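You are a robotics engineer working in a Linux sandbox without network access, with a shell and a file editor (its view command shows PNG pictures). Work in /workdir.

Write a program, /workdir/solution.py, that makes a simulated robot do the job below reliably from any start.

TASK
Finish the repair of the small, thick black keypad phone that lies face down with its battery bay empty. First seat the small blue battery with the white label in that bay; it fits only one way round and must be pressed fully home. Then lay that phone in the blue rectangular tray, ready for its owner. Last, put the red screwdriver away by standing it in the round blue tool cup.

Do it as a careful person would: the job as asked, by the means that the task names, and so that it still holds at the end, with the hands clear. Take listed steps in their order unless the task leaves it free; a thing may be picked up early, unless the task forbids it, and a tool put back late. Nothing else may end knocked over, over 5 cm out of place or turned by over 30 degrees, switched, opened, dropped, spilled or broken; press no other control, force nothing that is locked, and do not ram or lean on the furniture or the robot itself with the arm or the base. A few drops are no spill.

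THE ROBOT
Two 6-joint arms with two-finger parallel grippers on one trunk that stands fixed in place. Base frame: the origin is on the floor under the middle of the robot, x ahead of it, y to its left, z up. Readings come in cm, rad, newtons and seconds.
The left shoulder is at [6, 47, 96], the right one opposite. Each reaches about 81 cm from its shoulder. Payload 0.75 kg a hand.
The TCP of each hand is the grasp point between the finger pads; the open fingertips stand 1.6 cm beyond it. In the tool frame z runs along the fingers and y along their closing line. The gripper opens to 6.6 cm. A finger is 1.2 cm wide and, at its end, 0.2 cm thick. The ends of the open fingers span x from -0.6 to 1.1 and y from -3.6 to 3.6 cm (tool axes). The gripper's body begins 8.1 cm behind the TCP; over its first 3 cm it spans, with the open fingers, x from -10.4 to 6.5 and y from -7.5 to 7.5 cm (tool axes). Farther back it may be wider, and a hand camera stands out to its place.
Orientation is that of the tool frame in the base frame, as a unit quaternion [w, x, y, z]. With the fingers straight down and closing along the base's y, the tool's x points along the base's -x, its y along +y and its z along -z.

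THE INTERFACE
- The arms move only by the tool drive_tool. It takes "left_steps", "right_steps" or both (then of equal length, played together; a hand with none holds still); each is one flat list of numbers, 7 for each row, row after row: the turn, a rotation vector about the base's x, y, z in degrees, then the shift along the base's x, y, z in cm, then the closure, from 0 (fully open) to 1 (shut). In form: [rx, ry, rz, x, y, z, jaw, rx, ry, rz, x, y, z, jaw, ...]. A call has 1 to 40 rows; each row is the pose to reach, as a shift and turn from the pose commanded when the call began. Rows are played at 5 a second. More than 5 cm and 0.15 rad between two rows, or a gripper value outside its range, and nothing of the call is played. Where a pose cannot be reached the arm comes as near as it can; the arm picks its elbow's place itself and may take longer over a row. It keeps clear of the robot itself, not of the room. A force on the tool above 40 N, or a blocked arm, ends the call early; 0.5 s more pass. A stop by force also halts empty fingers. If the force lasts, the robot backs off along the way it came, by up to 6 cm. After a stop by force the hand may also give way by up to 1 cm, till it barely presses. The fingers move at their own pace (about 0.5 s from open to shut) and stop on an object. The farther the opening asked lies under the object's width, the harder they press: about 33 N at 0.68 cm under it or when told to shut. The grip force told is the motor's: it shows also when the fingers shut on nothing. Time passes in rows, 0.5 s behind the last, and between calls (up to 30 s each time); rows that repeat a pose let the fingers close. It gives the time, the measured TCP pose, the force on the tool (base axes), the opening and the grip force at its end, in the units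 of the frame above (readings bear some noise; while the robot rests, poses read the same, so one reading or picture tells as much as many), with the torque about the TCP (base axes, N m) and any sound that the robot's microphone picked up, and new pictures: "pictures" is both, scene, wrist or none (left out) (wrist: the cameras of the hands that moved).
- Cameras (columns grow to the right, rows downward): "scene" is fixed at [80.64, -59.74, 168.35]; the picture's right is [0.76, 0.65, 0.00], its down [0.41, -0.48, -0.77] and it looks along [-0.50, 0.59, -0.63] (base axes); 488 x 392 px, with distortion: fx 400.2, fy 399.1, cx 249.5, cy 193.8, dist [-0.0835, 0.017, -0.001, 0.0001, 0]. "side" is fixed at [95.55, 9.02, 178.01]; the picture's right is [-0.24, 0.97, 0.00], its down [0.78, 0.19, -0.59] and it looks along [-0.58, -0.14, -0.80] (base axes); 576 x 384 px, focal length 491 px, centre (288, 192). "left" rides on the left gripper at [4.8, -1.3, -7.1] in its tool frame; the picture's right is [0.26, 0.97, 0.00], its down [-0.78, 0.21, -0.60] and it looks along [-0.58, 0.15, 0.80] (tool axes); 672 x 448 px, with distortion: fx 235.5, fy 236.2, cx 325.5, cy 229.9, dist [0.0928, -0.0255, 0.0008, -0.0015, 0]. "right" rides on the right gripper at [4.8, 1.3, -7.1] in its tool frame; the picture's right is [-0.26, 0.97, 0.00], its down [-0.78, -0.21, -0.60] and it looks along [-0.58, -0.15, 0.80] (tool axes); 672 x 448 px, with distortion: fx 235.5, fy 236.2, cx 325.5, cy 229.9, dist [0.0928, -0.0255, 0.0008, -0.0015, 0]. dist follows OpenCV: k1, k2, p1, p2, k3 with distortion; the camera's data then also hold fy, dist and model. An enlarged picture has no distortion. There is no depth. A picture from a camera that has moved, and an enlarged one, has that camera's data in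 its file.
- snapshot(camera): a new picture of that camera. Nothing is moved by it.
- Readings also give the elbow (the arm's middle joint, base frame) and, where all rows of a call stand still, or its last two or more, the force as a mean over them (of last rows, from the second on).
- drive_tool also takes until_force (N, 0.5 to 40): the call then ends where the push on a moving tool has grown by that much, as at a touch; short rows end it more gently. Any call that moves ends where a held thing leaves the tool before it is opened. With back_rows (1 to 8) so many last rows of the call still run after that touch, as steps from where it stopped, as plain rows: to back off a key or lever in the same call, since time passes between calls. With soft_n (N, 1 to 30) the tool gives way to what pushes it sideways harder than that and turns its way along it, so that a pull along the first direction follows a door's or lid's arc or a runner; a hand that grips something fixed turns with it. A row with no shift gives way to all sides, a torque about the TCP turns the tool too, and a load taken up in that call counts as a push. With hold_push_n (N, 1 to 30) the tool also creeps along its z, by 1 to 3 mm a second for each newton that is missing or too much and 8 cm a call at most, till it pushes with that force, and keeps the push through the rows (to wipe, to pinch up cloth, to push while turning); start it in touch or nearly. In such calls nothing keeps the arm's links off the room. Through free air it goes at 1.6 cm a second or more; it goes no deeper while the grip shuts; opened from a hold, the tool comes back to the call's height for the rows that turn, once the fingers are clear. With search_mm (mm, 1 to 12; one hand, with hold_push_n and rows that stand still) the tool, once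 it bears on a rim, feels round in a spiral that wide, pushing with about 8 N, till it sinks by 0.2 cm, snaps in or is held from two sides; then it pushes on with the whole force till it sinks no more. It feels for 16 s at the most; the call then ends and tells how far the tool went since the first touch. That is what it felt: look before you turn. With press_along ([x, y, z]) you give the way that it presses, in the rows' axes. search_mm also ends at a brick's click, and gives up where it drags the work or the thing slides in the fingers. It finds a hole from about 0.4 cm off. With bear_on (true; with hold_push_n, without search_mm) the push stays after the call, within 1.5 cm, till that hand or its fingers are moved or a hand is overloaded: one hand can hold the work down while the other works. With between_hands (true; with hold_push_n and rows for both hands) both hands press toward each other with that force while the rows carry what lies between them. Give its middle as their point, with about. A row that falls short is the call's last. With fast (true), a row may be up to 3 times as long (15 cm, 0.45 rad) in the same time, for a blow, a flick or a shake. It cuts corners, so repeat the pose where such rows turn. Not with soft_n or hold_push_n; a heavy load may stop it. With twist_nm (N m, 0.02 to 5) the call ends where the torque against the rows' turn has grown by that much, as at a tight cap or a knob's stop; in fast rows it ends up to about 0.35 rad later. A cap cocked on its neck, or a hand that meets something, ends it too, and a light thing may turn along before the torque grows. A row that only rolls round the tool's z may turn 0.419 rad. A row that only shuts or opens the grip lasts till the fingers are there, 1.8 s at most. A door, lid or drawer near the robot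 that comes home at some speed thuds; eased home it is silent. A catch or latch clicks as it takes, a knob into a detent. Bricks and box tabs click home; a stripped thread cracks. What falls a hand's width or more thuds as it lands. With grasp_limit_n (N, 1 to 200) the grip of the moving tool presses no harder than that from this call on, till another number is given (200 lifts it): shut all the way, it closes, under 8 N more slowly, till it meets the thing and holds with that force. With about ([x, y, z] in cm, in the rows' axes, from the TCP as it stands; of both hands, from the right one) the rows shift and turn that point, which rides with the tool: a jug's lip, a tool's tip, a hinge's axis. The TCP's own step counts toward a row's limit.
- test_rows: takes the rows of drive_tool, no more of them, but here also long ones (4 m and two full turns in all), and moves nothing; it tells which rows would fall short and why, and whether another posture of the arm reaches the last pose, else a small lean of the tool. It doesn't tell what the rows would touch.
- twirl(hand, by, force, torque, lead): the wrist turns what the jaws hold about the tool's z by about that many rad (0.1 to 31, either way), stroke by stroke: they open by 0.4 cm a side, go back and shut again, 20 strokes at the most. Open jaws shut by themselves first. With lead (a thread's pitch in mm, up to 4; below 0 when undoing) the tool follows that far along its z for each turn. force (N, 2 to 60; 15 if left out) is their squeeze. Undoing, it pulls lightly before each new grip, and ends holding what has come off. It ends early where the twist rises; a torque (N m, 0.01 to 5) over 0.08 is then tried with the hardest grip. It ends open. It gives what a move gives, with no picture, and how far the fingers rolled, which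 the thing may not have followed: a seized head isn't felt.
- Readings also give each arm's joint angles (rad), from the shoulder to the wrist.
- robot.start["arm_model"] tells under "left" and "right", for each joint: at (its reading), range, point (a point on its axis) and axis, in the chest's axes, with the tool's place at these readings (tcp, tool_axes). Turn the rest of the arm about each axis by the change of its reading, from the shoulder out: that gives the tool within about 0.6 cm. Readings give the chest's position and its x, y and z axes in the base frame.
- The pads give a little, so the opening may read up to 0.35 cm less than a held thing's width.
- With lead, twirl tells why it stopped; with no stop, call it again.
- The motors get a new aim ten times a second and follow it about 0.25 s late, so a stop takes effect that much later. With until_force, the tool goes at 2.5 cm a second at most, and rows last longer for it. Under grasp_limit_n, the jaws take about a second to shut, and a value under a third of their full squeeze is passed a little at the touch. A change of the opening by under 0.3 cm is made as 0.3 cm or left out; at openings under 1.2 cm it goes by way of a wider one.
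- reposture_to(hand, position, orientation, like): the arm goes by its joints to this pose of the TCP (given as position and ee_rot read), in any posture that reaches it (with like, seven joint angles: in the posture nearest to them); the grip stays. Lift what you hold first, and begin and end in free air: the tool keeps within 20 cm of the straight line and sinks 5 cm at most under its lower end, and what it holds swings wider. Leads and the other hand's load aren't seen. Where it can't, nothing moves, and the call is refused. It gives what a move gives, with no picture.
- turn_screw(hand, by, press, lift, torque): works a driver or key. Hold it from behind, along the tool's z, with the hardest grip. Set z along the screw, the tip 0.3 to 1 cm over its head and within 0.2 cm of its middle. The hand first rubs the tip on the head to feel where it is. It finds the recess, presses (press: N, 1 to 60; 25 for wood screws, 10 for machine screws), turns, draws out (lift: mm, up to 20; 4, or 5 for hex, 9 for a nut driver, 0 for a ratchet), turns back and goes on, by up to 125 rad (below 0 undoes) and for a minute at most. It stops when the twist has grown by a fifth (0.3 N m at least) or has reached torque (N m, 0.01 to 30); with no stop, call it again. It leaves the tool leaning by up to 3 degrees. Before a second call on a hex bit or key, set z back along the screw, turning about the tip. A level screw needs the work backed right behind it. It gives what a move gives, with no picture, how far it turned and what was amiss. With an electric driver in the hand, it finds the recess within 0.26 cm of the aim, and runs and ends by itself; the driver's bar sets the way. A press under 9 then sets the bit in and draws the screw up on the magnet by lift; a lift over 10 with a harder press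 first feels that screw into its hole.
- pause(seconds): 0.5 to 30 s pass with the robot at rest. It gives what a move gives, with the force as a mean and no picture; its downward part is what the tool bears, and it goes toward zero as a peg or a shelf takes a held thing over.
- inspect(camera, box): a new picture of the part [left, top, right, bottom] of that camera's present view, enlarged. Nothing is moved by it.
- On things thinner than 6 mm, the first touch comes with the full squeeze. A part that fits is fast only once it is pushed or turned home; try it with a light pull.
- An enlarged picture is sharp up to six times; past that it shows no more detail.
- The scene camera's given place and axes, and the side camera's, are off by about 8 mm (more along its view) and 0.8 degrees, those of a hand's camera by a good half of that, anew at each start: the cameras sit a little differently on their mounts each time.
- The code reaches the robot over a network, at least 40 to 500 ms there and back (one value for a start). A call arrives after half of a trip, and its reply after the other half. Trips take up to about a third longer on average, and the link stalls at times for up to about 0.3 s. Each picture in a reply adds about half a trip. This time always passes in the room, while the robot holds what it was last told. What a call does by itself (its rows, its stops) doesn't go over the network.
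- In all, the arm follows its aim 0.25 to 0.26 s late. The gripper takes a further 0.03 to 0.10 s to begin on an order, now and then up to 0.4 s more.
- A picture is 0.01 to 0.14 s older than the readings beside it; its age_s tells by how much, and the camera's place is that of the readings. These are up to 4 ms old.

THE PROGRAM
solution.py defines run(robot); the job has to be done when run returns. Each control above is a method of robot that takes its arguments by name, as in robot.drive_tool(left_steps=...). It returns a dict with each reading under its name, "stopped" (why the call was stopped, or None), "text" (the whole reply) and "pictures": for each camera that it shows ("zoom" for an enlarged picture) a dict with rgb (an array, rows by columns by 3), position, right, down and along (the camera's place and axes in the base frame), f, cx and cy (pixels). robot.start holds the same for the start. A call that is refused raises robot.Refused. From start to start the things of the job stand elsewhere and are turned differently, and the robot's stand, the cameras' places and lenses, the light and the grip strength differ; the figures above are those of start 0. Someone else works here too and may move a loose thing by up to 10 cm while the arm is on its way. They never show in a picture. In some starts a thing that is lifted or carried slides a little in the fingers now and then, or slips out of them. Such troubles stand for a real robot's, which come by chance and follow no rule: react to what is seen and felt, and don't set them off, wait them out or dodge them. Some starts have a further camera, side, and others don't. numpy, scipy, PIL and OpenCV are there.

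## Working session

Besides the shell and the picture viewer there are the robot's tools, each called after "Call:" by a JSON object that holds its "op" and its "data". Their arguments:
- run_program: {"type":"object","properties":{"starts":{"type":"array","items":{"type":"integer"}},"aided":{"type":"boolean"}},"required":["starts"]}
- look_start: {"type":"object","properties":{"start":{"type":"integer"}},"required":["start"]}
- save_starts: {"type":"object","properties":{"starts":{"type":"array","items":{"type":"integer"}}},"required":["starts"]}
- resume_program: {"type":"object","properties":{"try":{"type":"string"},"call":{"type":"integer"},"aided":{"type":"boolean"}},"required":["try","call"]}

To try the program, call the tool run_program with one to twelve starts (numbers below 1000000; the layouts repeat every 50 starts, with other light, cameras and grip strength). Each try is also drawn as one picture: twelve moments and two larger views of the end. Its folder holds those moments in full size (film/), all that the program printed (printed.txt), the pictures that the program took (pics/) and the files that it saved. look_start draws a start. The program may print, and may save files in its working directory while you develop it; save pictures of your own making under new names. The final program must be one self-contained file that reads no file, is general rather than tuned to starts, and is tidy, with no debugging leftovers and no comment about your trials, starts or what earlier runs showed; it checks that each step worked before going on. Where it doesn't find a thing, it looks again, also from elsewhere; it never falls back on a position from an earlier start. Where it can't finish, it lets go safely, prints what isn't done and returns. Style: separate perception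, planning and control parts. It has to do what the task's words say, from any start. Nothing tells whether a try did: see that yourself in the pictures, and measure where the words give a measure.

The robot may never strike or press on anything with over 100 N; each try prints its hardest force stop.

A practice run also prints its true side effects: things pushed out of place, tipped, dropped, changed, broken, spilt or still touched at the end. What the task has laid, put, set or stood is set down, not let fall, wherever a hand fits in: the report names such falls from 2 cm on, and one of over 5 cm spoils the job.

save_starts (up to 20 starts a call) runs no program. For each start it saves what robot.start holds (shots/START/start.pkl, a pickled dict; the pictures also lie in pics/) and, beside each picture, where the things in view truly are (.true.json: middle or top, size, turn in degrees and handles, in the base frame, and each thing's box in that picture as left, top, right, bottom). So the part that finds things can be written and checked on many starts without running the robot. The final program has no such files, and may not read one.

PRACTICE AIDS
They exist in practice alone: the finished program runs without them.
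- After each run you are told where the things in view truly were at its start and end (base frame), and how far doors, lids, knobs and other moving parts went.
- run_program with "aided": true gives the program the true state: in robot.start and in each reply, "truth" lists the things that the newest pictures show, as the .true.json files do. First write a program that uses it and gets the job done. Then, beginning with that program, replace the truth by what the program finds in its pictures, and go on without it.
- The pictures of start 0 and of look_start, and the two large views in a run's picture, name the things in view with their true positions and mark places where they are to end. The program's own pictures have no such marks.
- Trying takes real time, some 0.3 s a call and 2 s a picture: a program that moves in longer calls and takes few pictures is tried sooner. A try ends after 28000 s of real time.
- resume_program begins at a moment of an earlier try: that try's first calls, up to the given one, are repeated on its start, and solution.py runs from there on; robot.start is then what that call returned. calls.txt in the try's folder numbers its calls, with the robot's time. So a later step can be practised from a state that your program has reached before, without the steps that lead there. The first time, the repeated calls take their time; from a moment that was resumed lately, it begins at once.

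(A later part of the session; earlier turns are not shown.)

```bash
cd /workdir; cat src/p3_planning.py
```

```text
# ---------------------------------------------------------------- planning: arm and hand

class Kinematics:
    """An arm as waist, shoulder, elbow and a spherical wrist (roll, pitch, roll)."""
    easy = np.array([(-1.9, -0.5, 0.9, -1.6, 0.5, -2.45), (1.9, 1.5, 2.1, 1.6, 1.7, 2.45)])
    margin = np.array([(0.5, 0.5, 0.26, 1.0, 0.3, 0.4), (0.5, 0.3, 0.3, 1.0, 0.3, 0.4)])

    def __init__(self, start, side):
        model = start["arm_model"][side]
        points = np.array(model["point"])
        self.shoulder = points[1] + start["chest position"]
        self.upper = np.linalg.norm(points[3] - points[1])
        self.fore = np.linalg.norm(points[5] - points[3])
        self.hand = np.linalg.norm(model["tcp"] - points[5])

    def forward(self, joints):
        waist, lean, bend, twist, pitch, roll = joints
        elbow = shift(*self.shoulder) @ turn("z", waist) @ turn("y", lean) @ shift(z=self.upper)
        wrist = elbow @ turn("y", bend) @ shift(z=self.fore)
        return wrist @ turn("z", twist) @ turn("y", pitch) @ turn("z", roll) @ shift(z=self.hand)

    def joints(self, poses, least_bend=0.0):
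        """The joints for a pose or an array of poses; where they are too far, the arm points at them."""
        wrist = poses[..., :3, 3] - self.hand * poses[..., :3, 2] - self.shoulder
        x, y, z = np.moveaxis(wrist, -1, 0)
        cosine = (x * x + y * y + z * z - self.upper ** 2 - self.fore ** 2) / (2 * self.upper * self.fore)
        bend = np.arccos(np.clip(cosine, -1, np.cos(least_bend)))
        waist = np.arctan2(y, x)
        lean = np.arctan2(np.hypot(x, y), z) - np.arctan2(self.fore * np.sin(bend), self.upper + self.fore * np.cos(bend))
        slope = lean + bend
        across = np.stack([-np.sin(waist), np.cos(waist), 0 * waist], -1)
        along = np.stack([np.cos(waist) * np.sin(slope), np.sin(waist) * np.sin(slope), np.cos(slope)], -1)
        rest = np.stack([np.cross(across, along), across, along], -2) @ poses[..., :3, :3]
        return np.stack([waist, lean, bend, np.arctan2(rest[..., 1, 2], rest[..., 0, 2]),
                         np.arccos(np.clip(rest[..., 2, 2], -1, 1)), np.arctan2(rest[..., 2, 1], -rest[..., 2, 0])], -1)

    def strain(self, poses, slack=1.0):
        """0 for easy poses, about 1 near a limit, infinite beyond `slack` times the margin."""
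        joints = self.joints(poses)
        excess = np.maximum(np.maximum((self.easy[0] - joints) / self.margin[0], (joints - self.easy[1]) / self.margin[1]), 0)
        return np.where(excess.max(-1) > slack, np.inf, np.sum(excess ** 2, -1))


FULL_OPENING = 6.6
FINGERTIP = np.array([0.43, 0.0, 1.6])
FINGER_SECTIONS = np.array([(1.6, -0.15, 1.0, 0.2), (-3.3, -1.5, 2.2, 2.1), (-5.0, -2.85, 2.85, 2.5), (-7.0, -2.1, 2.1, 2.6)])
HAND_PARTS = [box(np.linspace(-2.1, 2.1, 3), np.linspace(-7.6, 7.6, 9), (-7.2, -10)),
              box(np.linspace(2, 6.5, 3), np.linspace(-2.6, 2.6, 3), (-6.8, -9.4)),
              box(np.linspace(-11, -4, 4), np.linspace(-2.8, 2.8, 3), (-9.4, -14)),
              box((-4, 4), (-3.5, 3.5), (-13, -17, -21, -24))]
HAND_BODY = np.vstack(HAND_PARTS)


def finger_points(opening, side, depths):
    """The corners of a finger's cross-sections at these values of the tool's z."""
    z, *columns = FINGER_SECTIONS[::-1].T
    sections = zip(depths, *(np.interp(depths, z, column) for column in columns))
    return np.vstack([box((low, high), side * (opening / 2 + np.array([0, thickness])), [depth])
                      for depth, low, high, thickness in sections])


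def finger_hulls(opening):
    return [finger_points(opening, side, depths) for side in (-1, 1) for depths in ((1.6, -3.3), (-3.3, -5.0), (-5.0, -7.0))]


def outline_points(shape):
    """Points on the faces of a shape's bounding box, in its own frame."""
    low, high = shape.corners.min(0), shape.corners.max(0)
    return box(*(np.linspace(a, b, int((b - a) / 1.1) + 2) for a, b in zip(low, high)))


@dataclass
class Hand:
    """What a hand carries through the room: its opening, a held shape and that shape's pose in the tool frame."""
    opening: float = FULL_OPENING
    load: Shape = None
    grip: np.ndarray = None

    def tips(self):
        """Points of the fingers and the load."""
        points = [finger_points(self.opening, side, np.linspace(1.6, -7, 15)) for side in (-1, 1)]
        return np.vstack(points + ([apply(self.grip, outline_points(self.load))] if self.load else []))

    def hold(self):
        """The tool's pose in the frame of the load, which parallel fingers bring to their middle."""
        hold = inverse(self.grip)
        return shift(x=-hold[0, 3]) @ hold

    def pivot(self):
        """The point of the load's long axis that lies between the fingertips."""
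        return apply(inverse(self.grip), FINGERTIP) * (0, 1, 0)

    def hulls(self):
        return finger_hulls(self.opening) + ([apply(self.grip, self.load.corners)] if self.load else [])


# ---------------------------------------------------------------- planning: clearance and routes

class Ground:
    """The part of the counter that is known to be there and free: where the things lay at first, and in front of that.

    A thing may stand out over the front edge, but its middle is well behind it.
    """

    def __init__(self, things):
        self.front = min(COUNTER_FRONT, *(pose[0, 3] - 3.5 for pose in things.values()))
        points = np.vstack([apply(pose, shape.corners)[:, :2] for shape, pose in things.items() if shape is not CUP])
        points[:, 0] = np.maximum(points[:, 0], self.front)
        self.low, self.high = np.array([self.front, points[:, 1].min()]), points.max(0)
        self.sides = ConvexHull([*points, self.low, (self.front, self.high[1])]).equations

    def outside(self, points):
        """How far points are outside of it; below 0 within."""
        return (points[..., :2] @ self.sides[:, :2].T + self.sides[:, 2]).max(-1)


def distance_to(shape, points, hollow):
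    """How far points, given in a shape's frame, are from it; 0 within."""
    extent = np.abs(shape.corners).max(0)
    dx, dy = np.moveaxis(np.abs(points[..., :2]) - extent[:2] + shape.rounding, -1, 0)
    outside = np.hypot(np.maximum(dx, 0), np.maximum(dy, 0)) + np.minimum(np.maximum(dx, dy), 0) - shape.rounding
    inside = -outside - (shape.wall if hollow else np.inf)
    return np.hypot(np.maximum(np.maximum(outside, inside), 0), np.maximum(points[..., 2] - extent[2], 0))


def carried(poses, points):
    """Points of the tool frame as they lie for each of several tool poses."""
    return points @ np.swapaxes(poses[..., :3, :3], -1, -2) + poses[..., None, :3, 3]


def clearance(poses, hand, things, hollow=True):
    """For each tool pose the room around the hand. Its body needs more room, and stays over low clutter."""
    tips, body = carried(poses, hand.tips()), carried(poses, HAND_BODY)
    room = body[..., 2].min(-1) - COUNTER_Z - 2.0
    for shape, pose in things.items():
        local = inverse(pose)
        room = np.minimum(room, distance_to(shape, apply(local, tips), hollow).min(-1))
        room = np.minimum(room, distance_to(shape, apply(local, body), False).min(-1) - 0.7)
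    return room


def height_of(poses, hand):
    return carried(poses, hand.tips())[..., 2].min(-1) - COUNTER_Z


def between(a, b, count):
    return [a + (b - a) * share for share in np.linspace(0, 1, count + 1)[1:]]


def route(kinematics, start, goal, hand, things):
    """The corners of the lowest clear way between two tool poses, or None. Between them the joints move evenly."""
    def poses_at(points):
        return np.array([kinematics.forward(point) for point in points])

    def room(poses):
        return np.minimum(clearance(poses, hand, things), height_of(poses, hand))

    distance, angle = gap(start, goal)
    length = distance + 10 * angle
    joints = np.linspace(kinematics.joints(start), kinematics.joints(goal), 2 + int(angle / 0.5) * bool(hand.load))
    stations = poses_at(joints)
    heights, radii = height_of(stations, hand), np.linalg.norm(stations[:, :2, 3] - kinematics.shoulder[:2], axis=1)
    needed = min(0.6 + 0.06 * length, 2.0)
    allowed = np.minimum(room(stations[[0, -1]]), needed) - 0.15
    limits = (allowed[0], max(allowed.min(), 0.05) if length < 7 else needed - 0.15, max(allowed[1], 0.05))
    for height in (-np.inf if length < 7 else 2.5, 3.5, 5, 7, 9, 11, 14, 18, 23):
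        raised = joints - np.outer(np.maximum(height - heights, 0) / radii, (0, 1, 0, 0, 0, 0))
        across = [point for a, b in zip(raised, raised[1:]) for point in between(a, b, int(length / (len(raised) - 1)) + 4)]
        legs = (between(joints[0], raised[0], 6), across, between(raised[-1], joints[-1], 6))
        if all(room(poses_at(leg)).min() >= limit for leg, limit in zip(legs, limits)):
            return [*poses_at(raised), goal]
    return None


def dipped(tool):
    """A tool pose pitched down, if need be, so far that its camera sees what stands ahead on the counter."""
    pitch = max(np.arcsin(tool[2, 2]) + 0.33, 0)
    return pose_of(rotation_by(pitch * unit(np.cross((0, 0, 1), tool[:3, 2]))) @ tool[:3, :3], tool[:3, 3])


def viewpoint(arm, shown, work, things, ground, doubt, lowest):
    """A tool pose near `work`, turned like it and at least `lowest` higher, that shows some shapes at their poses well.

    The greater the doubt about their place, the more a full view counts against the way to go.
    A load is kept low and over the counter, an upright one so far from the edge that it could topple.
    """
    eye, span = arm.eye(), 1.0 + 0.5 * min(doubt, 2.0) + max(np.ptp(shape.corners[:, 2]) for shape in shown) / 8
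    offsets = box(np.arange(-8, 9) * span, np.arange(-8, 9) * span, lowest + np.array([0, 0.8, 2, 3.5, 5.5, 8]) * span)
    poses = np.tile(work, (len(offsets), 1, 1))
    poses[:, :3, 3] += offsets

    def shares(shape, pose, error):
        edges = shape.edges(apply(inverse(pose) @ shift(z=lowest) @ work, eye.eye))
        points = apply(pose, edges[:, :3] + error) - offsets[:, None]
        return share_seen(edges, eye.shows(eye.project(apply(inverse(work), points)), 8))

    share = np.mean([np.min([shares(shape, pose, error) for shape, pose in shown.items()], 0)
                     for error in ((doubt, 0, 0), (-doubt, 0, 0), (0, doubt, 0), (0, -doubt, 0))], 0)
    costs = np.linalg.norm(offsets * (1, 1, 2.0 if arm.hand.load else 0.6), axis=1) + arm.strain(poses, 1.4)
    costs += 200 * np.maximum(min(0.27 + 0.2 * doubt, 0.8) - share, 0) - (10 + 20 * doubt) * np.sqrt(np.minimum(share, 0.9))
    if arm.hand.load:
        load = apply(work @ arm.hand.grip, arm.hand.load.corners)
        middle = load.mean(0)
        costs += 2 * np.maximum(COUNTER_FRONT + 1.3 * np.ptp(load[:, 2]) - middle[0] - offsets[:, 0], 0)
        costs[ground.outside(middle + offsets) > max(ground.outside(middle), -3.0)] = np.inf
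    for index in np.argsort(costs)[:600]:
        high_enough = np.hypot(*offsets[index, :2]) < 4 or height_of(poses[index], arm.hand) > 2.2
        if np.isfinite(costs[index]) and high_enough and clearance(poses[index], arm.hand, things, False) > 0.3 + 0.6 * doubt:
            return poses[index]
    return None


# ---------------------------------------------------------------- planning: holds, goals and detours

@dataclass
class Handling:
    """How a thing is gripped: its width, the opening to come with, where along it, and how low the fingertips go.

    The first of the places and depths are the best; with the fingertips over `shallowest` a thing is not carried off.
    The tilt costs are for raising and for lowering the camera's side, which lets a long load fill the picture.
    The last cost is for a blind hold. The tilts are in degrees; a roll sets one finger higher than the other.
    """
    width: float
    opening: float
    places: tuple
    depths: tuple
    shallowest: float
    tilt_costs: tuple
    rolls: tuple = (0.0,)
    blind_cost: float = 0.0
    tilts: range = range(-30, 40, 6)


ROLLS = (0.0, 0.2, -0.2)
PHONE_HANDLING = Handling(5.2, FULL_OPENING, (-0.2, -1.5, -3.0, -4.2), (0.3, 0.5, 0.7), 0.95, (1.5, 11.0), ROLLS)
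HANDLING = {BATTERY: Handling(3.9, 5.2, (0.0, -1.3, 1.3, -2.4, 2.4), (0.1, 0.19, 0.28), 0.7, (5.0, 5.0)),
            BATTERY_BACK: Handling(3.9, 5.2, (-2.3,), (0.1, 0.19, 0.28), 0.7, (0.0, 0.0), blind_cost=20.0, tilts=range(-36, -29, 6)),
            PHONE: PHONE_HANDLING, LOADED_PHONE: PHONE_HANDLING,
            SCREWDRIVER: Handling(0.9, 2.4, (-3.8, -4.4, -2.8, -1.3, 0.0, 1.4, 2.7), (-0.45, -0.3), 0.3, (0.5, 0.5), ROLLS, 1.5)}


def hold_at(y, depth, yaw, tilt):
    """A tool pose in a thing's frame, with the fingertips' lower corner at a depth. The camera's side goes down by `tilt`."""
    return shift(0, y, depth + 0.55 * abs(np.sin(tilt))) @ turn("z", yaw) @ turn("y", np.pi - tilt) @ shift(*-FINGERTIP)


def is_blind(holds):
    """Whether a hold has the thing's +y end behind the fingers, as the hand's camera sees it."""
    return holds[..., 1, 0] < 0


def holds_of(shape, places=None, depths=None, rolls=None):
    """The ways to grip a thing across, at so many of its places, depths and rolls, and what each costs."""
    handling, holds, costs = HANDLING[shape], [], []
    for y, depth, roll, yaw, tilt in itertools.product(handling.places[:places], handling.depths[:depths],
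                                                       handling.rolls[:rolls], (np.pi / 2, -np.pi / 2), np.radians(handling.tilts)):
        middle = shift(z=depth + 0.6 * abs(roll))
        holds.append(middle @ turn("y", roll) @ hold_at(y, 0, yaw, tilt))
        costs.append(0.5 * abs(y - handling.places[0]) + handling.tilt_costs[int(tilt > 0)] * tilt ** 2
                     + 10 * abs(roll) + 8 * (depth - handling.depths[0]) + handling.blind_cost * is_blind(holds[-1]))
    return np.array(holds), np.array(costs)


@dataclass
class Destination:
    """Where a thing may go: poses in the frame of a base (None: the room), their costs, and the way down to them."""
    base: Shape
    poses: np.ndarray
    costs: np.ndarray
    rise: float

    def goals(self, things):
        return things[self.base] @ self.poses if self.base else self.poses


def standing_in_cup():
    """On its tip and leaning a little toward a near part of the rim, so that the tip does not skid when it is let go."""
    choices = list(itertools.product(np.radians(np.arange(0, 360, 12)), np.radians((-14, -8, 8, 14, 20)), (0.1, 0.8)))
    upright = turn("z", np.pi / 2) @ turn("x", -np.pi / 2) @ shift(y=-SCREWDRIVER.tip)
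    poses = [turn("z", heading) @ shift(2.0 * np.sign(lean) - 8 * np.tan(lean), 0, CUP.floor + drop) @ turn("y", lean) @ upright
             for heading, lean, drop in choices]
    return Destination(CUP, np.array(poses), np.array([8 * abs(lean) + drop - 0.7 for _, lean, drop in choices]), 9.2)


def tipping_onto(spots, costs):
    """For an overturned battery: on its end and leaning so far that it tips onto one of these spots, label up."""
    choices = np.array([(0.22, 0.8), (0.32, 1.1), (0.32, 1.8)])
    poses = [shift(0, -2.7, drop) @ turn("x", -np.pi / 2 - lean) @ shift(y=-3.2) for lean, drop in choices]
    return Destination(None, (spots[:, None] @ poses).reshape(-1, 4, 4), (costs[:, None] + choices @ (-6, 1) + 1).ravel(), 2.5)


def on_counter(pose):
    return Destination(None, pose[None], np.zeros(1), 2.5)


IN_BAY = Destination(PHONE, PHONE.seat[None], np.zeros(1), 2.5)
IN_TRAY = Destination(TRAY, np.array([shift(z=TRAY.floor) @ turn("z", yaw) for yaw in (0, np.pi)]), np.zeros(2), 4.3)
IN_CUP = standing_in_cup()
DESTINATIONS = {BATTERY: IN_BAY, PHONE: IN_TRAY, LOADED_PHONE: IN_TRAY, SCREWDRIVER: IN_CUP}


@dataclass
class Transfer:
    """A thing's way in one grip: the tool's pose in its frame, and its last pose in the frame of the destination's base."""
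    arm: object
    hold: np.ndarray
    goal: np.ndarray
    cost: float


def reach_costs(arm, poses, holds, rise, slack=1.0):
    """The cost of being at a thing and over it, for each of its poses (rows) and each hold (columns)."""
    tools = poses[:, None] @ holds
    return arm.strain(tools, slack) + 0.5 * arm.strain(shift(z=rise) @ tools, max(slack, 1.3))


def crowding(tools, hand, things, least, up=np.array([0, 0, 1])):
    """The cost of little room for tool poses and the way down to them."""
    room = np.min([clearance(shift(*rise * up) @ tools, hand, things) for rise in (0, 1.5, 4)], 0)
    return np.where(room < least, np.inf, 0.8 / np.maximum(room, 0.1))


def without(things, *shapes):
    return {shape: pose for shape, pose in things.items() if shape not in shapes}


def lies_flat(shape, pose):
    return abs(pose[2, 3] - COUNTER_Z - shape.rest_height) < 1e-3 and tilt_of(pose) < 1e-3


def near(points, things, distance):
    """The things that are, seen from above, at most so far from some of these points."""
    return [shape for shape, pose in things.items()
            if distance_to(shape, apply(inverse(pose), points * (1, 1, 0)), False).min() <= distance]


def supports_of(shape, pose, things):
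    """The things that a thing at this pose lies on, lies in or leans against."""
    if lies_flat(shape, pose) or not shape.may_lean:
        return []
    points = apply(pose, outline_points(shape) * (0.7 if tilt_of(pose) < 0.13 else 1.1))
    return near(points, without(things, shape, BATTERY, BATTERY_BACK, SCREWDRIVER), 0.0)


def riders_of(shape, things):
    return [other for other, pose in things.items() if shape in supports_of(other, pose, things)]


def neighbours_of(shape, things):
    return near(apply(things[shape], outline_points(shape)), without(things, shape), 2.5)


def is_stuck(shape, things):
    """Whether a thing has to be dragged free before a grip: there is no room for one, or a thin thing leans."""
    pose = things[shape]
    leans = tilt_of(pose) > 0.13 and apply(pose, shape.corners)[:, 2].min() < COUNTER_Z + 0.45
    return shape in (BATTERY, BATTERY_BACK) and leans or not len(grips_of(shape, things)[0])


def grips_of(shape, things):
    """The holds for picking a thing up where it lies, and their costs. One that doesn't lie flat takes any that fits."""
    pose, hand = things[shape], Hand(HANDLING[shape].opening)
    if not lies_flat(shape, pose):
        (holds, costs), least = holds_of(shape), 0.04
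    elif shape is SCREWDRIVER:
        (holds, costs), least = holds_of(shape, depths=1), 0.15
    else:
        (holds, costs), least = holds_of(shape, 3, 1, 1), 0.3
    costs = costs + crowding(pose @ holds, hand, without(things, shape), least, pose[:3, 2])
    usable = np.isfinite(costs) & (height_of(pose @ holds, hand) > -0.15)
    return holds[usable], costs[usable]


def wariness(arm, shape, holds):
    """The cost of holds for being like one with which an arm has more than once failed to lift a thing."""
    failures = sum(np.linalg.norm((holds - hold) * (4, 4, 4, 1), axis=(1, 2)) < 1 for thing, hold in arm.failed_holds if thing is shape)
    return 2.0 * np.maximum(failures - 1, 0)


def hides_the_way(holds, destination):
    """Whether a hold keeps the hand's camera from seeing the screwdriver's tip, or the phone's plate beyond the battery."""
    if destination is IN_BAY:
        return ~is_blind(holds) & (carried(holds, FINGERTIP[None])[:, 0, 1] < -0.9)
    return is_blind(holds) & (destination is IN_CUP)


def plan_transfer(arms, shape, destination, things, former=None):
    """The cheapest way to bring a thing to a destination in one grip, or None.

    A held thing keeps its grip, and holds like that of a former plan are preferred.
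    """
    handling, plans = HANDLING[shape], []
    holder = [arm for arm in arms if arm.hand.load is shape]
    holds, grip_costs = (holder[0].hand.hold()[None], np.zeros(1)) if holder else grips_of(shape, things)
    grip_costs = np.where(hides_the_way(holds, destination), np.inf, grip_costs)
    if former:
        grip_costs = grip_costs + [2 * gap(hold, former.hold)[1] for hold in holds]
    for arm in holder or arms:
        if holder:
            first, costs = arm.pose[None], grip_costs
        else:
            first = things[shape] @ holds
            costs = grip_costs + wariness(arm, shape, holds) + reach_costs(arm, things[shape][None], holds, 3.0, 1.2 if former else 1.0)[0]
        goals = destination.goals(things)
        costs = costs + destination.costs[:, None] + reach_costs(arm, goals, holds, destination.rise, 1.35 if holder else 1.2 if former else 1.0)
        costs = costs + 0.05 * np.abs(arm.kinematics.joints(goals[:, None] @ holds) - arm.kinematics.joints(first)).sum(-1)
        order = np.argsort(costs, axis=None)[:600]
        rows, columns = np.unravel_index(order[np.isfinite(costs.flat[order])], costs.shape)
        if len(rows):
            others = without(things, shape, PHONE if destination is IN_BAY else None)
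            tools = goals[rows] @ holds[columns]
            totals = costs[rows, columns] + crowding(tools, Hand(handling.width + 0.5), others, 0.05 if holder else 0.2)
            best = np.argmin(totals)
            plans.append(Transfer(arm, holds[columns[best]], destination.poses[rows[best]], totals[best]))
    return min((plan for plan in plans if np.isfinite(plan.cost)), key=lambda plan: plan.cost, default=None)


def better_end(arms, destination, things):
    """Of an overturned battery's two like poses the one from which it gets to a destination more easily, or None."""
    poses = [things[BATTERY_BACK] @ turn("z", yaw) for yaw in (0, np.pi)]
    plans = [plan_transfer(arms, BATTERY_BACK, destination, {**things, BATTERY_BACK: pose}) for pose in poses]
    return poses[np.argmin([plan.cost if plan else np.inf for plan in plans])] if any(plans) else None


def costs_to(arms, shape, things, goals):
    """The rough cost of bringing a thing from where it lies to each of many poses."""
    holds, grip_costs = grips_of(shape, things)
    best = np.inf
    for arm in arms:
        costs = grip_costs + reach_costs(arm, things[shape][None], holds, 3.0)[0]
        few = np.argsort(costs)[:50]
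        best = np.minimum(best, (costs[few] + reach_costs(arm, goals, holds[few], 2.5)).min(1, initial=np.inf))
    return best


def costs_from(arms, shape, things, starts):
    """The rough cost of bringing a thing from each of many poses to its destination."""
    destination, (holds, costs) = DESTINATIONS[shape], holds_of(shape, 1, 1, 1)
    return np.min([costs + reach_costs(arm, starts, holds, 3.0) + reach_costs(arm, destination.goals(things), holds, destination.rise).min(0)
                   for arm in arms], axis=(0, 2))


def free_spots(shape, things, ground):
    """Flat poses on the ground with room around them and wholly behind the counter's edge, and what each costs."""
    spots = np.array([flat_pose(x, y, yaw) @ shift(z=shape.rest_height) for x, y, yaw in itertools.product(
        *(np.arange(low, high, 2.0) for low, high in zip(ground.low + (1.5, 0.6), ground.high)), np.radians(np.arange(0, 360, 15)))])
    spots = spots[(ground.outside(spots[:, :3, 3]) < -2.0) & (ground.outside(carried(spots, box([0], (-6, 6), [0]))).max(-1) < 1.0)]
    outline = outline_points(shape)
    outlines = carried(spots, outline[outline[:, 2] == outline[:, 2].min()])
    room, to_edge = np.full(len(spots), 10.0), outlines[..., 0].min(-1) - ground.front
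    for other, pose in without(things, shape).items():
        room = np.minimum(room, distance_to(other, apply(inverse(pose), outlines), False).min(-1))
    free = (room > 2.0) & (to_edge > 0.3)
    return spots[free], 0.3 * (np.maximum(4.0 - room, 0) + np.maximum(4.0 - to_edge, 0))[free]


def nearest_spot(arm, things, ground):
    """A free spot near a hand where it can lay its load down, or None."""
    spots, costs = free_spots(arm.hand.load, things, ground)
    tools = spots @ inverse(arm.hand.grip)
    costs = costs + reach_costs(arm, spots, inverse(arm.hand.grip)[None], 2.5, 1.2)[:, 0]
    costs = costs + 0.3 * np.abs(arm.kinematics.joints(tools) - arm.kinematics.joints(arm.pose)) @ (8, 8, 4, 2, 2, 1)
    order = np.argsort(costs)[:300]
    costs = costs[order] + crowding(tools[order], Hand(), without(things, arm.hand.load), 0.5)
    return spots[order[np.argmin(costs)]] if np.isfinite(costs).any() else None


def plan_touch(arms, pose, yaws, things):
    """An arm and a tool pose, as upright as may be, with the fingertips at a level pose's origin; or None."""
    choices = list(itertools.product(yaws, np.radians(np.arange(-24, 31, 6))))
    holds = np.array([hold_at(0, 0, yaw, tilt) for yaw, tilt in choices])
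    tools, plans = pose @ holds, []
    for arm in arms:
        costs = [5 * tilt ** 2 + 0.5 * abs(np.cos(yaw)) + 0.03 * gap(tool, arm.pose)[0] + 0.3 * gap(tool, arm.pose)[1]
                 for (yaw, tilt), tool in zip(choices, tools)]
        costs = costs + reach_costs(arm, pose[None], holds, 3.0, 1.3)[0] + crowding(tools, Hand(1.0), things, 0.3)
        plans.append((costs.min(), arm, tools[np.argmin(costs)]))
    cost, arm, tool = min(plans, key=lambda plan: plan[0])
    return (arm, tool) if np.isfinite(cost) else None


def dragging_spot(shape, pose):
    """Where to put a fingertip on a thing to drag it: on its top, toward its low side if it leans."""
    corners = apply(pose, shape.corners[shape.corners[:, 2] == shape.corners[:, 2].max()])
    weights = 1 + np.tanh(corners[:, 2].mean() - corners[:, 2]) / 3
    return shift(*np.average(corners, 0, weights)) @ turn("z", yaw_of(pose))


def plan_drag(arm, tool, shape, things, ground):
    """A short, level shift that gives a thing the most room without running it into another."""
    headings, lengths = np.radians(np.arange(0, 360, 15)), np.arange(0, 10.1, 0.5)
    shifts = lengths[:, None] * np.stack([np.cos(headings), np.sin(headings), 0 * headings], -1)[:, None]
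    outline = apply(things[shape], outline_points(shape))
    foot = outline[outline[:, 2] < outline[:, 2].min() + 0.3]
    points, room = outline * (1, 1, 0) + shifts[:, :, None], 10.0
    for other, pose in without(things, shape).items():
        inside = other is TRAY and distance_to(other, apply(inverse(pose), foot), False).max() == 0
        room = np.minimum(room, distance_to(other, apply(inverse(pose), points), inside))
    overlap, lack = np.maximum(0.4 - room, 0).mean(-1), np.maximum(3.0 - room, 0)
    tools = np.tile(tool, (*shifts.shape[:2], 1, 1))
    tools[..., :3, 3] += shifts
    costs = lengths + 3 * lack.max(-1) + 8 * lack.mean(-1) + np.minimum(arm.strain(tools, 1.4), 30)
    costs += 3 * np.maximum(ground.outside(things[shape][:3, 3] + shifts) + 3, 0)
    costs += 50 * (np.logical_or.accumulate(overlap > overlap[:, :1] + 0.005, axis=1) | (lengths < 1.5))
    return shifts[np.unravel_index(np.argmin(costs), costs.shape)]


def onward_cost(arms, shape, things):
    """What the transfers cost that are still to come and that depend on where a thing lies."""
    if shape is PHONE:
        seating, laying = plan_transfer(arms, BATTERY, IN_BAY, things), plan_transfer(arms, PHONE, IN_TRAY, things)
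        return (seating.cost if seating else np.inf) + (laying.cost if laying else 8.0)
    plan = plan_transfer(arms, shape, DESTINATIONS[shape], things)
    return plan.cost if plan else np.inf


def plan_detour(arms, shape, things, ground):
    """The best free spot to bring a thing to first, and what the whole then costs."""
    spots, costs = free_spots(shape, things, ground)
    if not len(spots):
        return None, np.inf
    costs = costs + 0.03 * np.linalg.norm((spots - things[shape])[:, :2, 3], axis=1)
    onward = costs_from(arms, shape, things, spots)
    if shape is PHONE:
        onward = np.minimum(onward, 8.0) + costs_to(arms, BATTERY, things, spots @ PHONE.seat)
    rough = costs + costs_to(arms, shape, things, spots) + onward
    best = (None, np.inf)
    for rank, index in enumerate(np.argsort(rough)[:120]):
        if not np.isfinite(rough[index]) or rank >= 15 and best[0] is not None:
            break
        first = plan_transfer(arms, shape, on_counter(spots[index]), things)
        total = first.cost + costs[index] + onward_cost(arms, shape, {**things, shape: spots[index]}) if first else np.inf
        if total < best[1]:
            best = (spots[index], total)
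    return best
```

```bash
cd /workdir; sed -n 1,140p runs/056_start625/log.txt | cut -c1-200; ls runs/056_start625 | head -20
```

```text
  1    3.6   travel left [ 25.    40.89 113.  ] err [-0.03  0.01  0.07] 0.3 q [-0.31 -0.3   1.61 -0.    1.83 -0.31]
  1    3.6   settle [0. 0. 0.] 0.0 h 21.46
  2    3.6 fingers 0.76 [-0.13  0.03 -0.13 -0.08  0.01 -0.05]
  3   11.7   travel right [ 25.   -40.89 113.  ] err [ 0.05 -0.16  0.3 ] 0.5 q [ 0.3  -0.3   1.6   0.01  1.85  0.29]
  3   11.7   settle [0. 0. 0.] 0.0 h 21.68
  4   11.7 fingers 0.85 [ 0.36 -0.09 -0.22 -0.16  0.07  0.23]
  6   11.7 v001_Batter doubt 2.0 sup 1.00 seen 1.00 delta [-0.08  0.08  0.12 -0.57  1.23 -0.35] TRUE err (0.1 -1.0 -0.2) foot 90.0
  7   11.7 v002_Phone doubt 2.0 sup 1.00 seen 1.00 delta [ 0.14 -0.5   0.52 -0.27  1.14 -0.24] TRUE err (0.6 -0.5 -0.2) foot 90.0
  8   11.7 v003_Tray doubt 2.0 sup 0.83 seen 1.00 delta [-0.03 -0.   -0.09 -0.37  0.26  0.19] TRUE err (-0.4 -0.9 -0.7) foot 90.0
  9   11.7 v004_Cup doubt 2.0 sup 0.99 seen 1.00 delta [ 0.25  0.16  0.5  -0.86  0.57  0.  ] TRUE err (0.3 -0.7 -161.0) foot 90.0
 10   11.7 v005_Screwd doubt 2.0 sup 0.88 seen 1.00 delta [-0.03  0.09 -0.2   2.63  0.22  3.12] TRUE err (-0.2 -1.0 0.4) foot 89.9
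 11   11.7 v006_Screwd doubt 2.0 sup 0.86 seen 1.00 delta [ -0.04  -4.32   0.13  -0.33  -0.07 177.32] TRUE err (0.2 -0.8 -0.2) foot 89.9
 11   11.7 detour [ 34.46  -6.49  90.     0.     0.   180.  ] 5.475180350287019
 11   11.7 PLAN phone right cost 0.4 y -0.2 tilt 0 roll 0 cam +1 goal tilt 0
 12   20.6   viewpoint ['phone'] [-2.18  0.    4.32]
 13   27.7   travel right [ 34.09 -11.43  96.22] err [ 0.01 -0.21 -0.04] 0.6 q [0.9  0.54 1.23 0.   1.37 0.61]
 14   27.7 v007_Phone doubt 2.220782398130339 sup 0.99 seen 1.00 delta [-0.68 -0.62 -0.31 -0.35  5.93  3.75] TRUE err (1.0 -1.3 3.5) foot 90.0
 14   27.7   lean right [ 5.58  2.04 -3.75] dz 0.41
 16   27.7 v008_Cup doubt 2.0 sup 1.00 seen 1.00 delta [ 0.06  0.03  0.12 -0.23  0.11  0.  ] TRUE err (0.3 -0.7 -161.0) foot 90.0
 16   27.7   watch []
 18   27.7 v009_Tray doubt 2.0 sup 0.84 seen 1.00 delta [ 0.03 -0.05  0.07 -0.25  0.24  0.14] TRUE err (-0.4 -0.9 -0.7) foot 90.0
 18   27.7   watch []
 18   27.7 PLAN phone right cost 0.4 y -0.2 tilt 0 roll 0 cam +1 goal tilt 0
 19   29.9   viewpoint ['phone'] [0.   0.   1.82]
 20   32.0   travel right [ 36.82 -11.41  93.72] err [-0.17  0.01  0.02] 0.5 q [ 0.9   0.66  1.14 -0.09  1.39  0.55]
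 21   32.0 v010_Phone doubt 0.8 sup 0.98 seen 0.92 delta [ 0.04 -0.07  0.2  -0.01  0.51  0.03] TRUE err (0.8 -0.7 -0.2) foot 90.0
 21   32.0   lean right [ 6.06  2.21 -3.78] dz 0.21
 23   34.6     slide [-0.01 -0.05 -0.16] 0.3
 23   34.6   settle [-0.01 -0.05 -0.16] 0.3 h 1.95
 24   36.4     slide [0.08 0.03 0.18] 0.6
 25   37.8     slide [ 0.    0.05 -0.08] 0.3
 26   39.1     slide [-0.01 -0.13 -0.03] 0.4
 27   40.5     slide [ 0.01  0.03 -0.02] 0.3
 27   40.5   settle [ 0.01  0.03 -0.02] 0.3 h 0.26
 28   40.5 v011_Phone doubt 0.3 sup 0.96 seen 0.81 delta [-0.02  0.02  0.01  0.07 -0.4   0.07] TRUE err (0.7 -0.7 -0.1) foot 90.0
 28   40.5   lean right [ 5.7   2.01 -3.84] dz 0.20
 28   40.5   settle [ 0.02  0.07 -0.03] 0.1 h 0.26
 29   41.7   GRIP 5.12
 30   43.5     slide [-0.04  0.04 -0.19] 0.3
 31   43.5 v012_held sup 0.97 seen 0.73 delta [ 0.03 -0.07  0.04 -0.18  0.04  0.02]
 32   48.6   travel right [34.46 -5.84 94.34] err [ 0.13 -0.08  0.27] 2.1 q [ 0.99  0.79  0.89 -0.06  1.54 -0.64]
 33   48.6 v013_held sup 0.96 seen 0.73 delta [-0.09 -0.12  0.01 -0.07 -0.09 -0.1 ]
 34   51.1     slide [-0.07  0.13 -0.18] 0.1
 34   51.1   settle [-0.07  0.13 -0.18] 0.1 h 0.61
 35   52.4     slide [-0.11 -0.07 -0.03] 0.2
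 35   52.4   settle [-0.11 -0.07 -0.03] 0.2 h 0.16
 36   53.6 LET GO
 37   55.5     slide [ 0.08  0.08 -0.09] 0.3
 37   55.5 PLAN battery right cost 0.5 y 0.0 tilt -6 roll 0 cam -1 goal tilt 6
 38   56.6   viewpoint ['battery'] [0.  0.  3.4]
 39   61.2   travel right [ 45.16 -29.11  95.1 ] err [0.09 0.16 0.41] 1.8 q [ 0.47  0.56  1.24 -0.09  1.46  0.43]
 40   61.2 v014_Batter doubt 2.030796765674421 sup 1.00 seen 1.00 delta [-0.53 -0.44  0.22 -2.92 -0.01  0.  ] TRUE err (0.1 -0.6 -0.2) foot 90.0
 40   61.2   lean right [ 5.8 -0.9 -3.7] dz 0.03
 42   61.2 v015_Cup doubt 2.0 sup 1.00 seen 1.00 delta [ 0.05  0.04  0.11 -0.14  0.06  0.  ] TRUE err (0.3 -0.7 -161.0) foot 90.0
 42   61.2   watch []
 44   61.2 v016_Tray doubt 2.0 sup 0.82 seen 1.00 delta [ 0.02 -0.04  0.04 -0.21  0.2   0.13] TRUE err (-0.4 -0.9 -0.7) foot 90.0
 44   61.2   watch []
 44   61.2 PLAN battery right cost 0.5 y 0.0 tilt -6 roll 0 cam -1 goal tilt 6
 45   63.8   viewpoint ['battery'] [0.  0.  0.9]
 46   65.4   travel right [ 45.   -28.57  92.6 ] err [-0.16 -0.03  0.12] 0.2 q [ 0.46  0.6   1.27 -0.05  1.43  0.42]
 47   65.4 v017_Batter doubt 0.8 sup 1.00 seen 1.00 delta [ 0.04 -0.04 -0.    0.08  0.16  0.44] TRUE err (0.4 -0.6 0.2) foot 90.0
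 47   65.4   lean right [ 5.63 -0.85 -4.14] dz 0.03
 48   66.5   settle [-0.11  0.03  0.13] 0.5 h 1.12
 49   68.0     slide [-0.   -0.01 -0.04] 0.4
 49   68.0   settle [-0.   -0.01 -0.04] 0.4 h 0.05
 50   68.0 v018_Batter doubt 0.3 sup 1.00 seen 1.00 delta [-0.02 -0.03 -0.    0.02  0.04  0.14] TRUE err (0.3 -0.6 -0.1) foot 90.0
 50   68.0   lean right [ 5.59 -0.83 -4.28] dz 0.03
 50   68.0   settle [ 0.02 -0.04 -0.04] 0.5 h 0.05
 51   69.3   GRIP 3.78
 52   71.1     slide [-0.01 -0.03 -0.39] 0.3
 53   71.1 v019_held sup 1.00 seen 0.83 delta [ 0.03  0.01  0.02  0.41 -0.4  -0.4 ]
 53   71.1 >>> OFFSET [ 1.62 -0.14  0.    0.    0.    2.29]
 53   71.1   viewpoint ['phone'] [1.68 1.68 2.2 ]
 54   79.7   travel right [36.04 -4.03 94.73] err [ 0.15 -0.15 -0.03] 3.0 q [ 0.96  0.86  0.76 -0.01  1.56  2.46]
 55   79.7 v020_Phone doubt 2.1262035406342714 sup 1.00 seen 0.63 delta [ 0.11 -0.18 -0.37 -0.63  1.94 -1.08] TRUE err (0.8 -0.4 -1.1) foot 90.0
 55   79.7   lean right [ 4.9   1.09 -4.37] dz 0.30
 55   79.7 PLAN battery right cost 0.2 y 0.0 tilt -6 roll 1 cam -1 goal tilt 7
 56   79.7 v021_held sup 1.00 seen 0.91 delta [ 0.13 -0.08  0.01 -0.   -0.06  0.05]
 56   79.7   viewpoint ['phone'] [1.33 1.33 1.5 ]
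 57   81.9 STOPPED stopped in row 5 (right hand): the held thing left the tool; the commanded pose is now the measured one
 57   81.9 >>> setback: the battery slipped out of the fingers
 60   83.2 v022_Batter doubt 2.0 sup 1.00 seen 0.96 delta [ 0.    0.   -0.    0.27 -0.03 -0.02] TRUE err (0.8 -0.7 -1.5) foot 90.0
 60   83.2   lean right [ 5.32  1.68 -4.39] dz 0.42
 61   84.7   viewpoint ['battery'] [0.  0.  1.5]
 62   86.7   travel right [40.   -3.05 94.59] err [-0.03 -0.09 -0.52] 0.8 q [0.9  0.87 0.77 0.03 1.39 2.54]
 63   86.7 v023_Batter doubt 2.0 sup 0.91 seen 1.00 delta [ 0.3  -0.02 -0.14  0.05 -0.35  0.08] TRUE err (0.5 -0.5 -1.4) foot 90.0
 63   86.7   lean right [ 5.15  1.37 -4.38] dz 0.57
 64   86.7 v024_Screwd doubt 2.0 sup 1.00 seen 0.27 delta [ 0.22 -0.12  0.09  0.43 -0.01 -1.71] TRUE err (0.5 -0.7 -1.3) foot 89.9
 65   86.7 v025_Phone doubt 2.3677908032958643 sup 0.91 seen 0.66 delta [ 0.22 -0.15  0.02  0.08 -0.31  0.22] TRUE err (0.5 -0.3 -0.9) foot 90.0
 66   88.9   viewpoint ['battery'] [0.  0.  2.5]
 67   90.3   travel right [39.8  -2.86 94.59] err [ 0.1  -0.05 -0.28] 0.3 q [0.9  0.87 0.77 0.04 1.38 2.53]
 68   90.3 v026_Batter doubt 1.6 sup 0.91 seen 1.00 delta [-0.   -0.02 -0.02 -0.04  0.14  0.01] TRUE err (0.5 -0.5 -1.4) foot 90.0
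 68   90.3   lean right [ 5.21  1.5  -4.39] dz 0.59
 69   90.3 v027_Screwd doubt 1.6 sup 1.00 seen 0.33 delta [ 0.23 -0.15  0.04  0.24 -0.03 -0.92] TRUE err (0.5 -0.6 -0.5) foot 89.9
 70   90.3 v028_Phone doubt 1.9166999834935305 sup 0.89 seen 0.67 delta [-0.01 -0.03  0.04 -0.01 -0.33  0.15] TRUE err (0.5 -0.3 -0.7) foot 90.0
 70   90.3 DRAG battery [0.39 1.45 0.  ] [ 39.92  -2.09  90.     0.     0.   141.62] tilt 0
 71   93.6   GRIP 0.0
 71   93.6   settle [ 0.13  0.01 -0.19] 0.2 h 2.80
 72   95.5     slide [-0.06 -0.11  0.19] 0.2
 72   95.5   settle [-0.06 -0.11  0.19] 0.2 h 1.18
 73   99.6 PRESS 3 False h 0.58
 74  102.8     slide [-0.07  0.15 -1.08] 1.0
 77  104.1 v029_Batter doubt 2.0 sup 0.92 seen 1.00 delta [ 0.01  0.   -0.03  0.58  0.05 -0.  ] TRUE err (0.5 -0.4 -1.6) foot 90.0
 77  104.1   lean right [ 5.11  1.62 -4.39] dz 0.57
 78  105.6   viewpoint ['battery'] [0.  0.  1.5]
 79  108.0   travel right [40.14 -2.14 94.56] err [-0.1   0.09 -0.5 ] 0.8 q [0.89 0.83 0.85 0.1  1.26 2.51]
 80  108.0 v030_Batter doubt 2.0 sup 0.91 seen 1.00 delta [ 0.11  0.1  -0.2   0.03 -0.16  0.72] TRUE err (0.3 -0.5 -0.9) foot 90.0
 80  108.0   lean right [ 5.04  1.47 -4.39] dz 0.77
 81  108.0 v031_Tray doubt 2.7182358577253045 sup 0.97 seen 0.27 delta [ 0.23  0.45 -0.06  0.05  0.21 -0.4 ] TRUE err (0.4 -0.3 -1.1) foot 90.0
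 82  108.0 v032_Screwd doubt 2.0 sup 1.00 seen 0.50 delta [ 0.36 -0.16  0.04  0.55 -0.02 -0.42] TRUE err (0.4 -0.6 -0.0) foot 89.9
 83  108.0 v033_Phone doubt 2.4261135351801957 sup 0.89 seen 0.67 delta [ 0.14  0.04  0.03  0.23 -0.34  0.36] TRUE err (0.3 -0.3 -0.4) foot 90.0
 84  112.0   viewpoint ['battery'] [0.  0.  2.5]
 85  114.0   travel right [40.03 -2.   94.59] err [ 0.04 -0.11  0.23] 0.4 q [0.91 0.89 0.72 0.05 1.4  2.53]
 86  114.0 v034_Batter doubt 1.6 sup 0.91 seen 1.00 delta [-0.12 -0.07  0.16  0.15  0.01 -0.43] TRUE err (0.5 -0.5 -1.3) foot 90.0
 86  114.0   lean right [ 5.17  1.39 -4.38] dz 0.61
 87  114.0 v035_Tray doubt 2.154431895512846 sup 1.00 seen 0.25 delta [ 0.32  0.24 -0.03  0.06  0.59 -0.75] TRUE err (0.6 -0.3 -1.4) foot 90.0
 88  114.0 v036_Screwd doubt 1.6 sup 1.00 seen 0.44 delta [-0.19 -0.    0.02  0.09  0.01 -1.07] TRUE err (0.6 -0.6 -1.1) foot 89.9
 89  114.0 v037_Phone doubt 2.0032070867037364 sup 0.89 seen 0.68 delta [-0.13 -0.07  0.04 -0.04 -0.12 -0.47] TRUE err (0.5 -0.2 -0.8) foot 90.0
 89  114.0 DRAG battery [-0.39  1.45  0.  ] [ 40.28  -1.27  90.     0.     0.   141.7 ] tilt 0
 90  117.9   GRIP 0.0
 90  117.9   settle [-0.01  0.01  0.3 ] 0.7 h 3.30
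 91  119.7     slide [ 0.01 -0.18 -0.33] 0.4
 92  121.0     slide [-0.02 -0.04 -0.01] 0.2
 92  121.0   settle [-0.02 -0.04 -0.01] 0.2 h 0.98
 93  125.2 PRESS 3 False h 0.62
 94  128.6     slide [-0.21  0.17 -1.76] 1.5
 95  130.2     slide [-0.05  0.27 -0.23] 0.3
 98  131.6 v038_Batter doubt 2.0 sup 0.92 seen 1.00 delta [-0.01  0.   -0.04  0.65  0.08  0.02] TRUE err (0.6 -0.5 -1.8) foot 90.0
 98  131.6   lean right [ 5.07  1.7  -4.4 ] dz 0.62
 99  133.0   viewpoint ['battery'] [0.  0.  1.5]
100  135.7   travel right [39.99 -0.96 94.56] err [ 0.01 -0.06  0.01] 0.3 q [0.9  0.85 0.81 0.1  1.26 2.53]
101  135.7 v039_Batter doubt 2.0 sup 0.91 seen 1.00 delta [ 0.15  0.15 -0.16  0.09 -0.11  0.82] TRUE err (0.3 -0.5 -1.0) foot 90.0
101  135.7   lean right [ 5.08  1.55 -4.39] dz 0.78
102  135.7 v040_Tray doubt 2.697002080074502 sup 1.00 seen 0.34 delta [ 0.19  0.45 -0.08  0.07  0.84 -0.45] TRUE err (0.4 -0.3 -1.1) foot 90.0
103  135.7 v041_Screwd doubt 2.0 sup 1.00 seen 0.62 delta [-0.01  0.    0.03 -0.39 -0.01 -0.19] TRUE err (0.4 -0.6 -1.2) foot 89.9
104  135.7 v042_Phone doubt 2.5351020004884197 sup 0.95 seen 0.76 delta [ 0.13 -0.04  0.14 -0.28  0.04  0.69] TRUE err (0.3 -0.2 -0.1) foot 90.0
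104  135.7 detour None inf
105  138.1   viewpoint ['battery'] [0.  0.  2.5]
106  139.5   travel right [39.8  -0.99 94.56] err [-0.02 -0.08  0.11] 0.2 q [0.9  0.85 0.82 0.11 1.27 2.5 ]
107  139.5 v043_Batter doubt 1.6 sup 0.91 seen 1.00 delta [ 0.01 -0.02 -0.01  0.07  0.    0.03] TRUE err (0.3 -0.5 -1.0) foot 90.0
calls.txt
film
film.png
log.txt
pics
printed.txt
solution.py
v001_Batter.pkl
v002_Phone.pkl
v003_Tray.pkl
v004_Cup.pkl
v005_Screwd.pkl
v006_Screwd.pkl
v007_Phone.pkl
v008_Cup.pkl
v009_Tray.pkl
v010_Phone.pkl
v011_Phone.pkl
v012_held.pkl
v013_held.pkl
```

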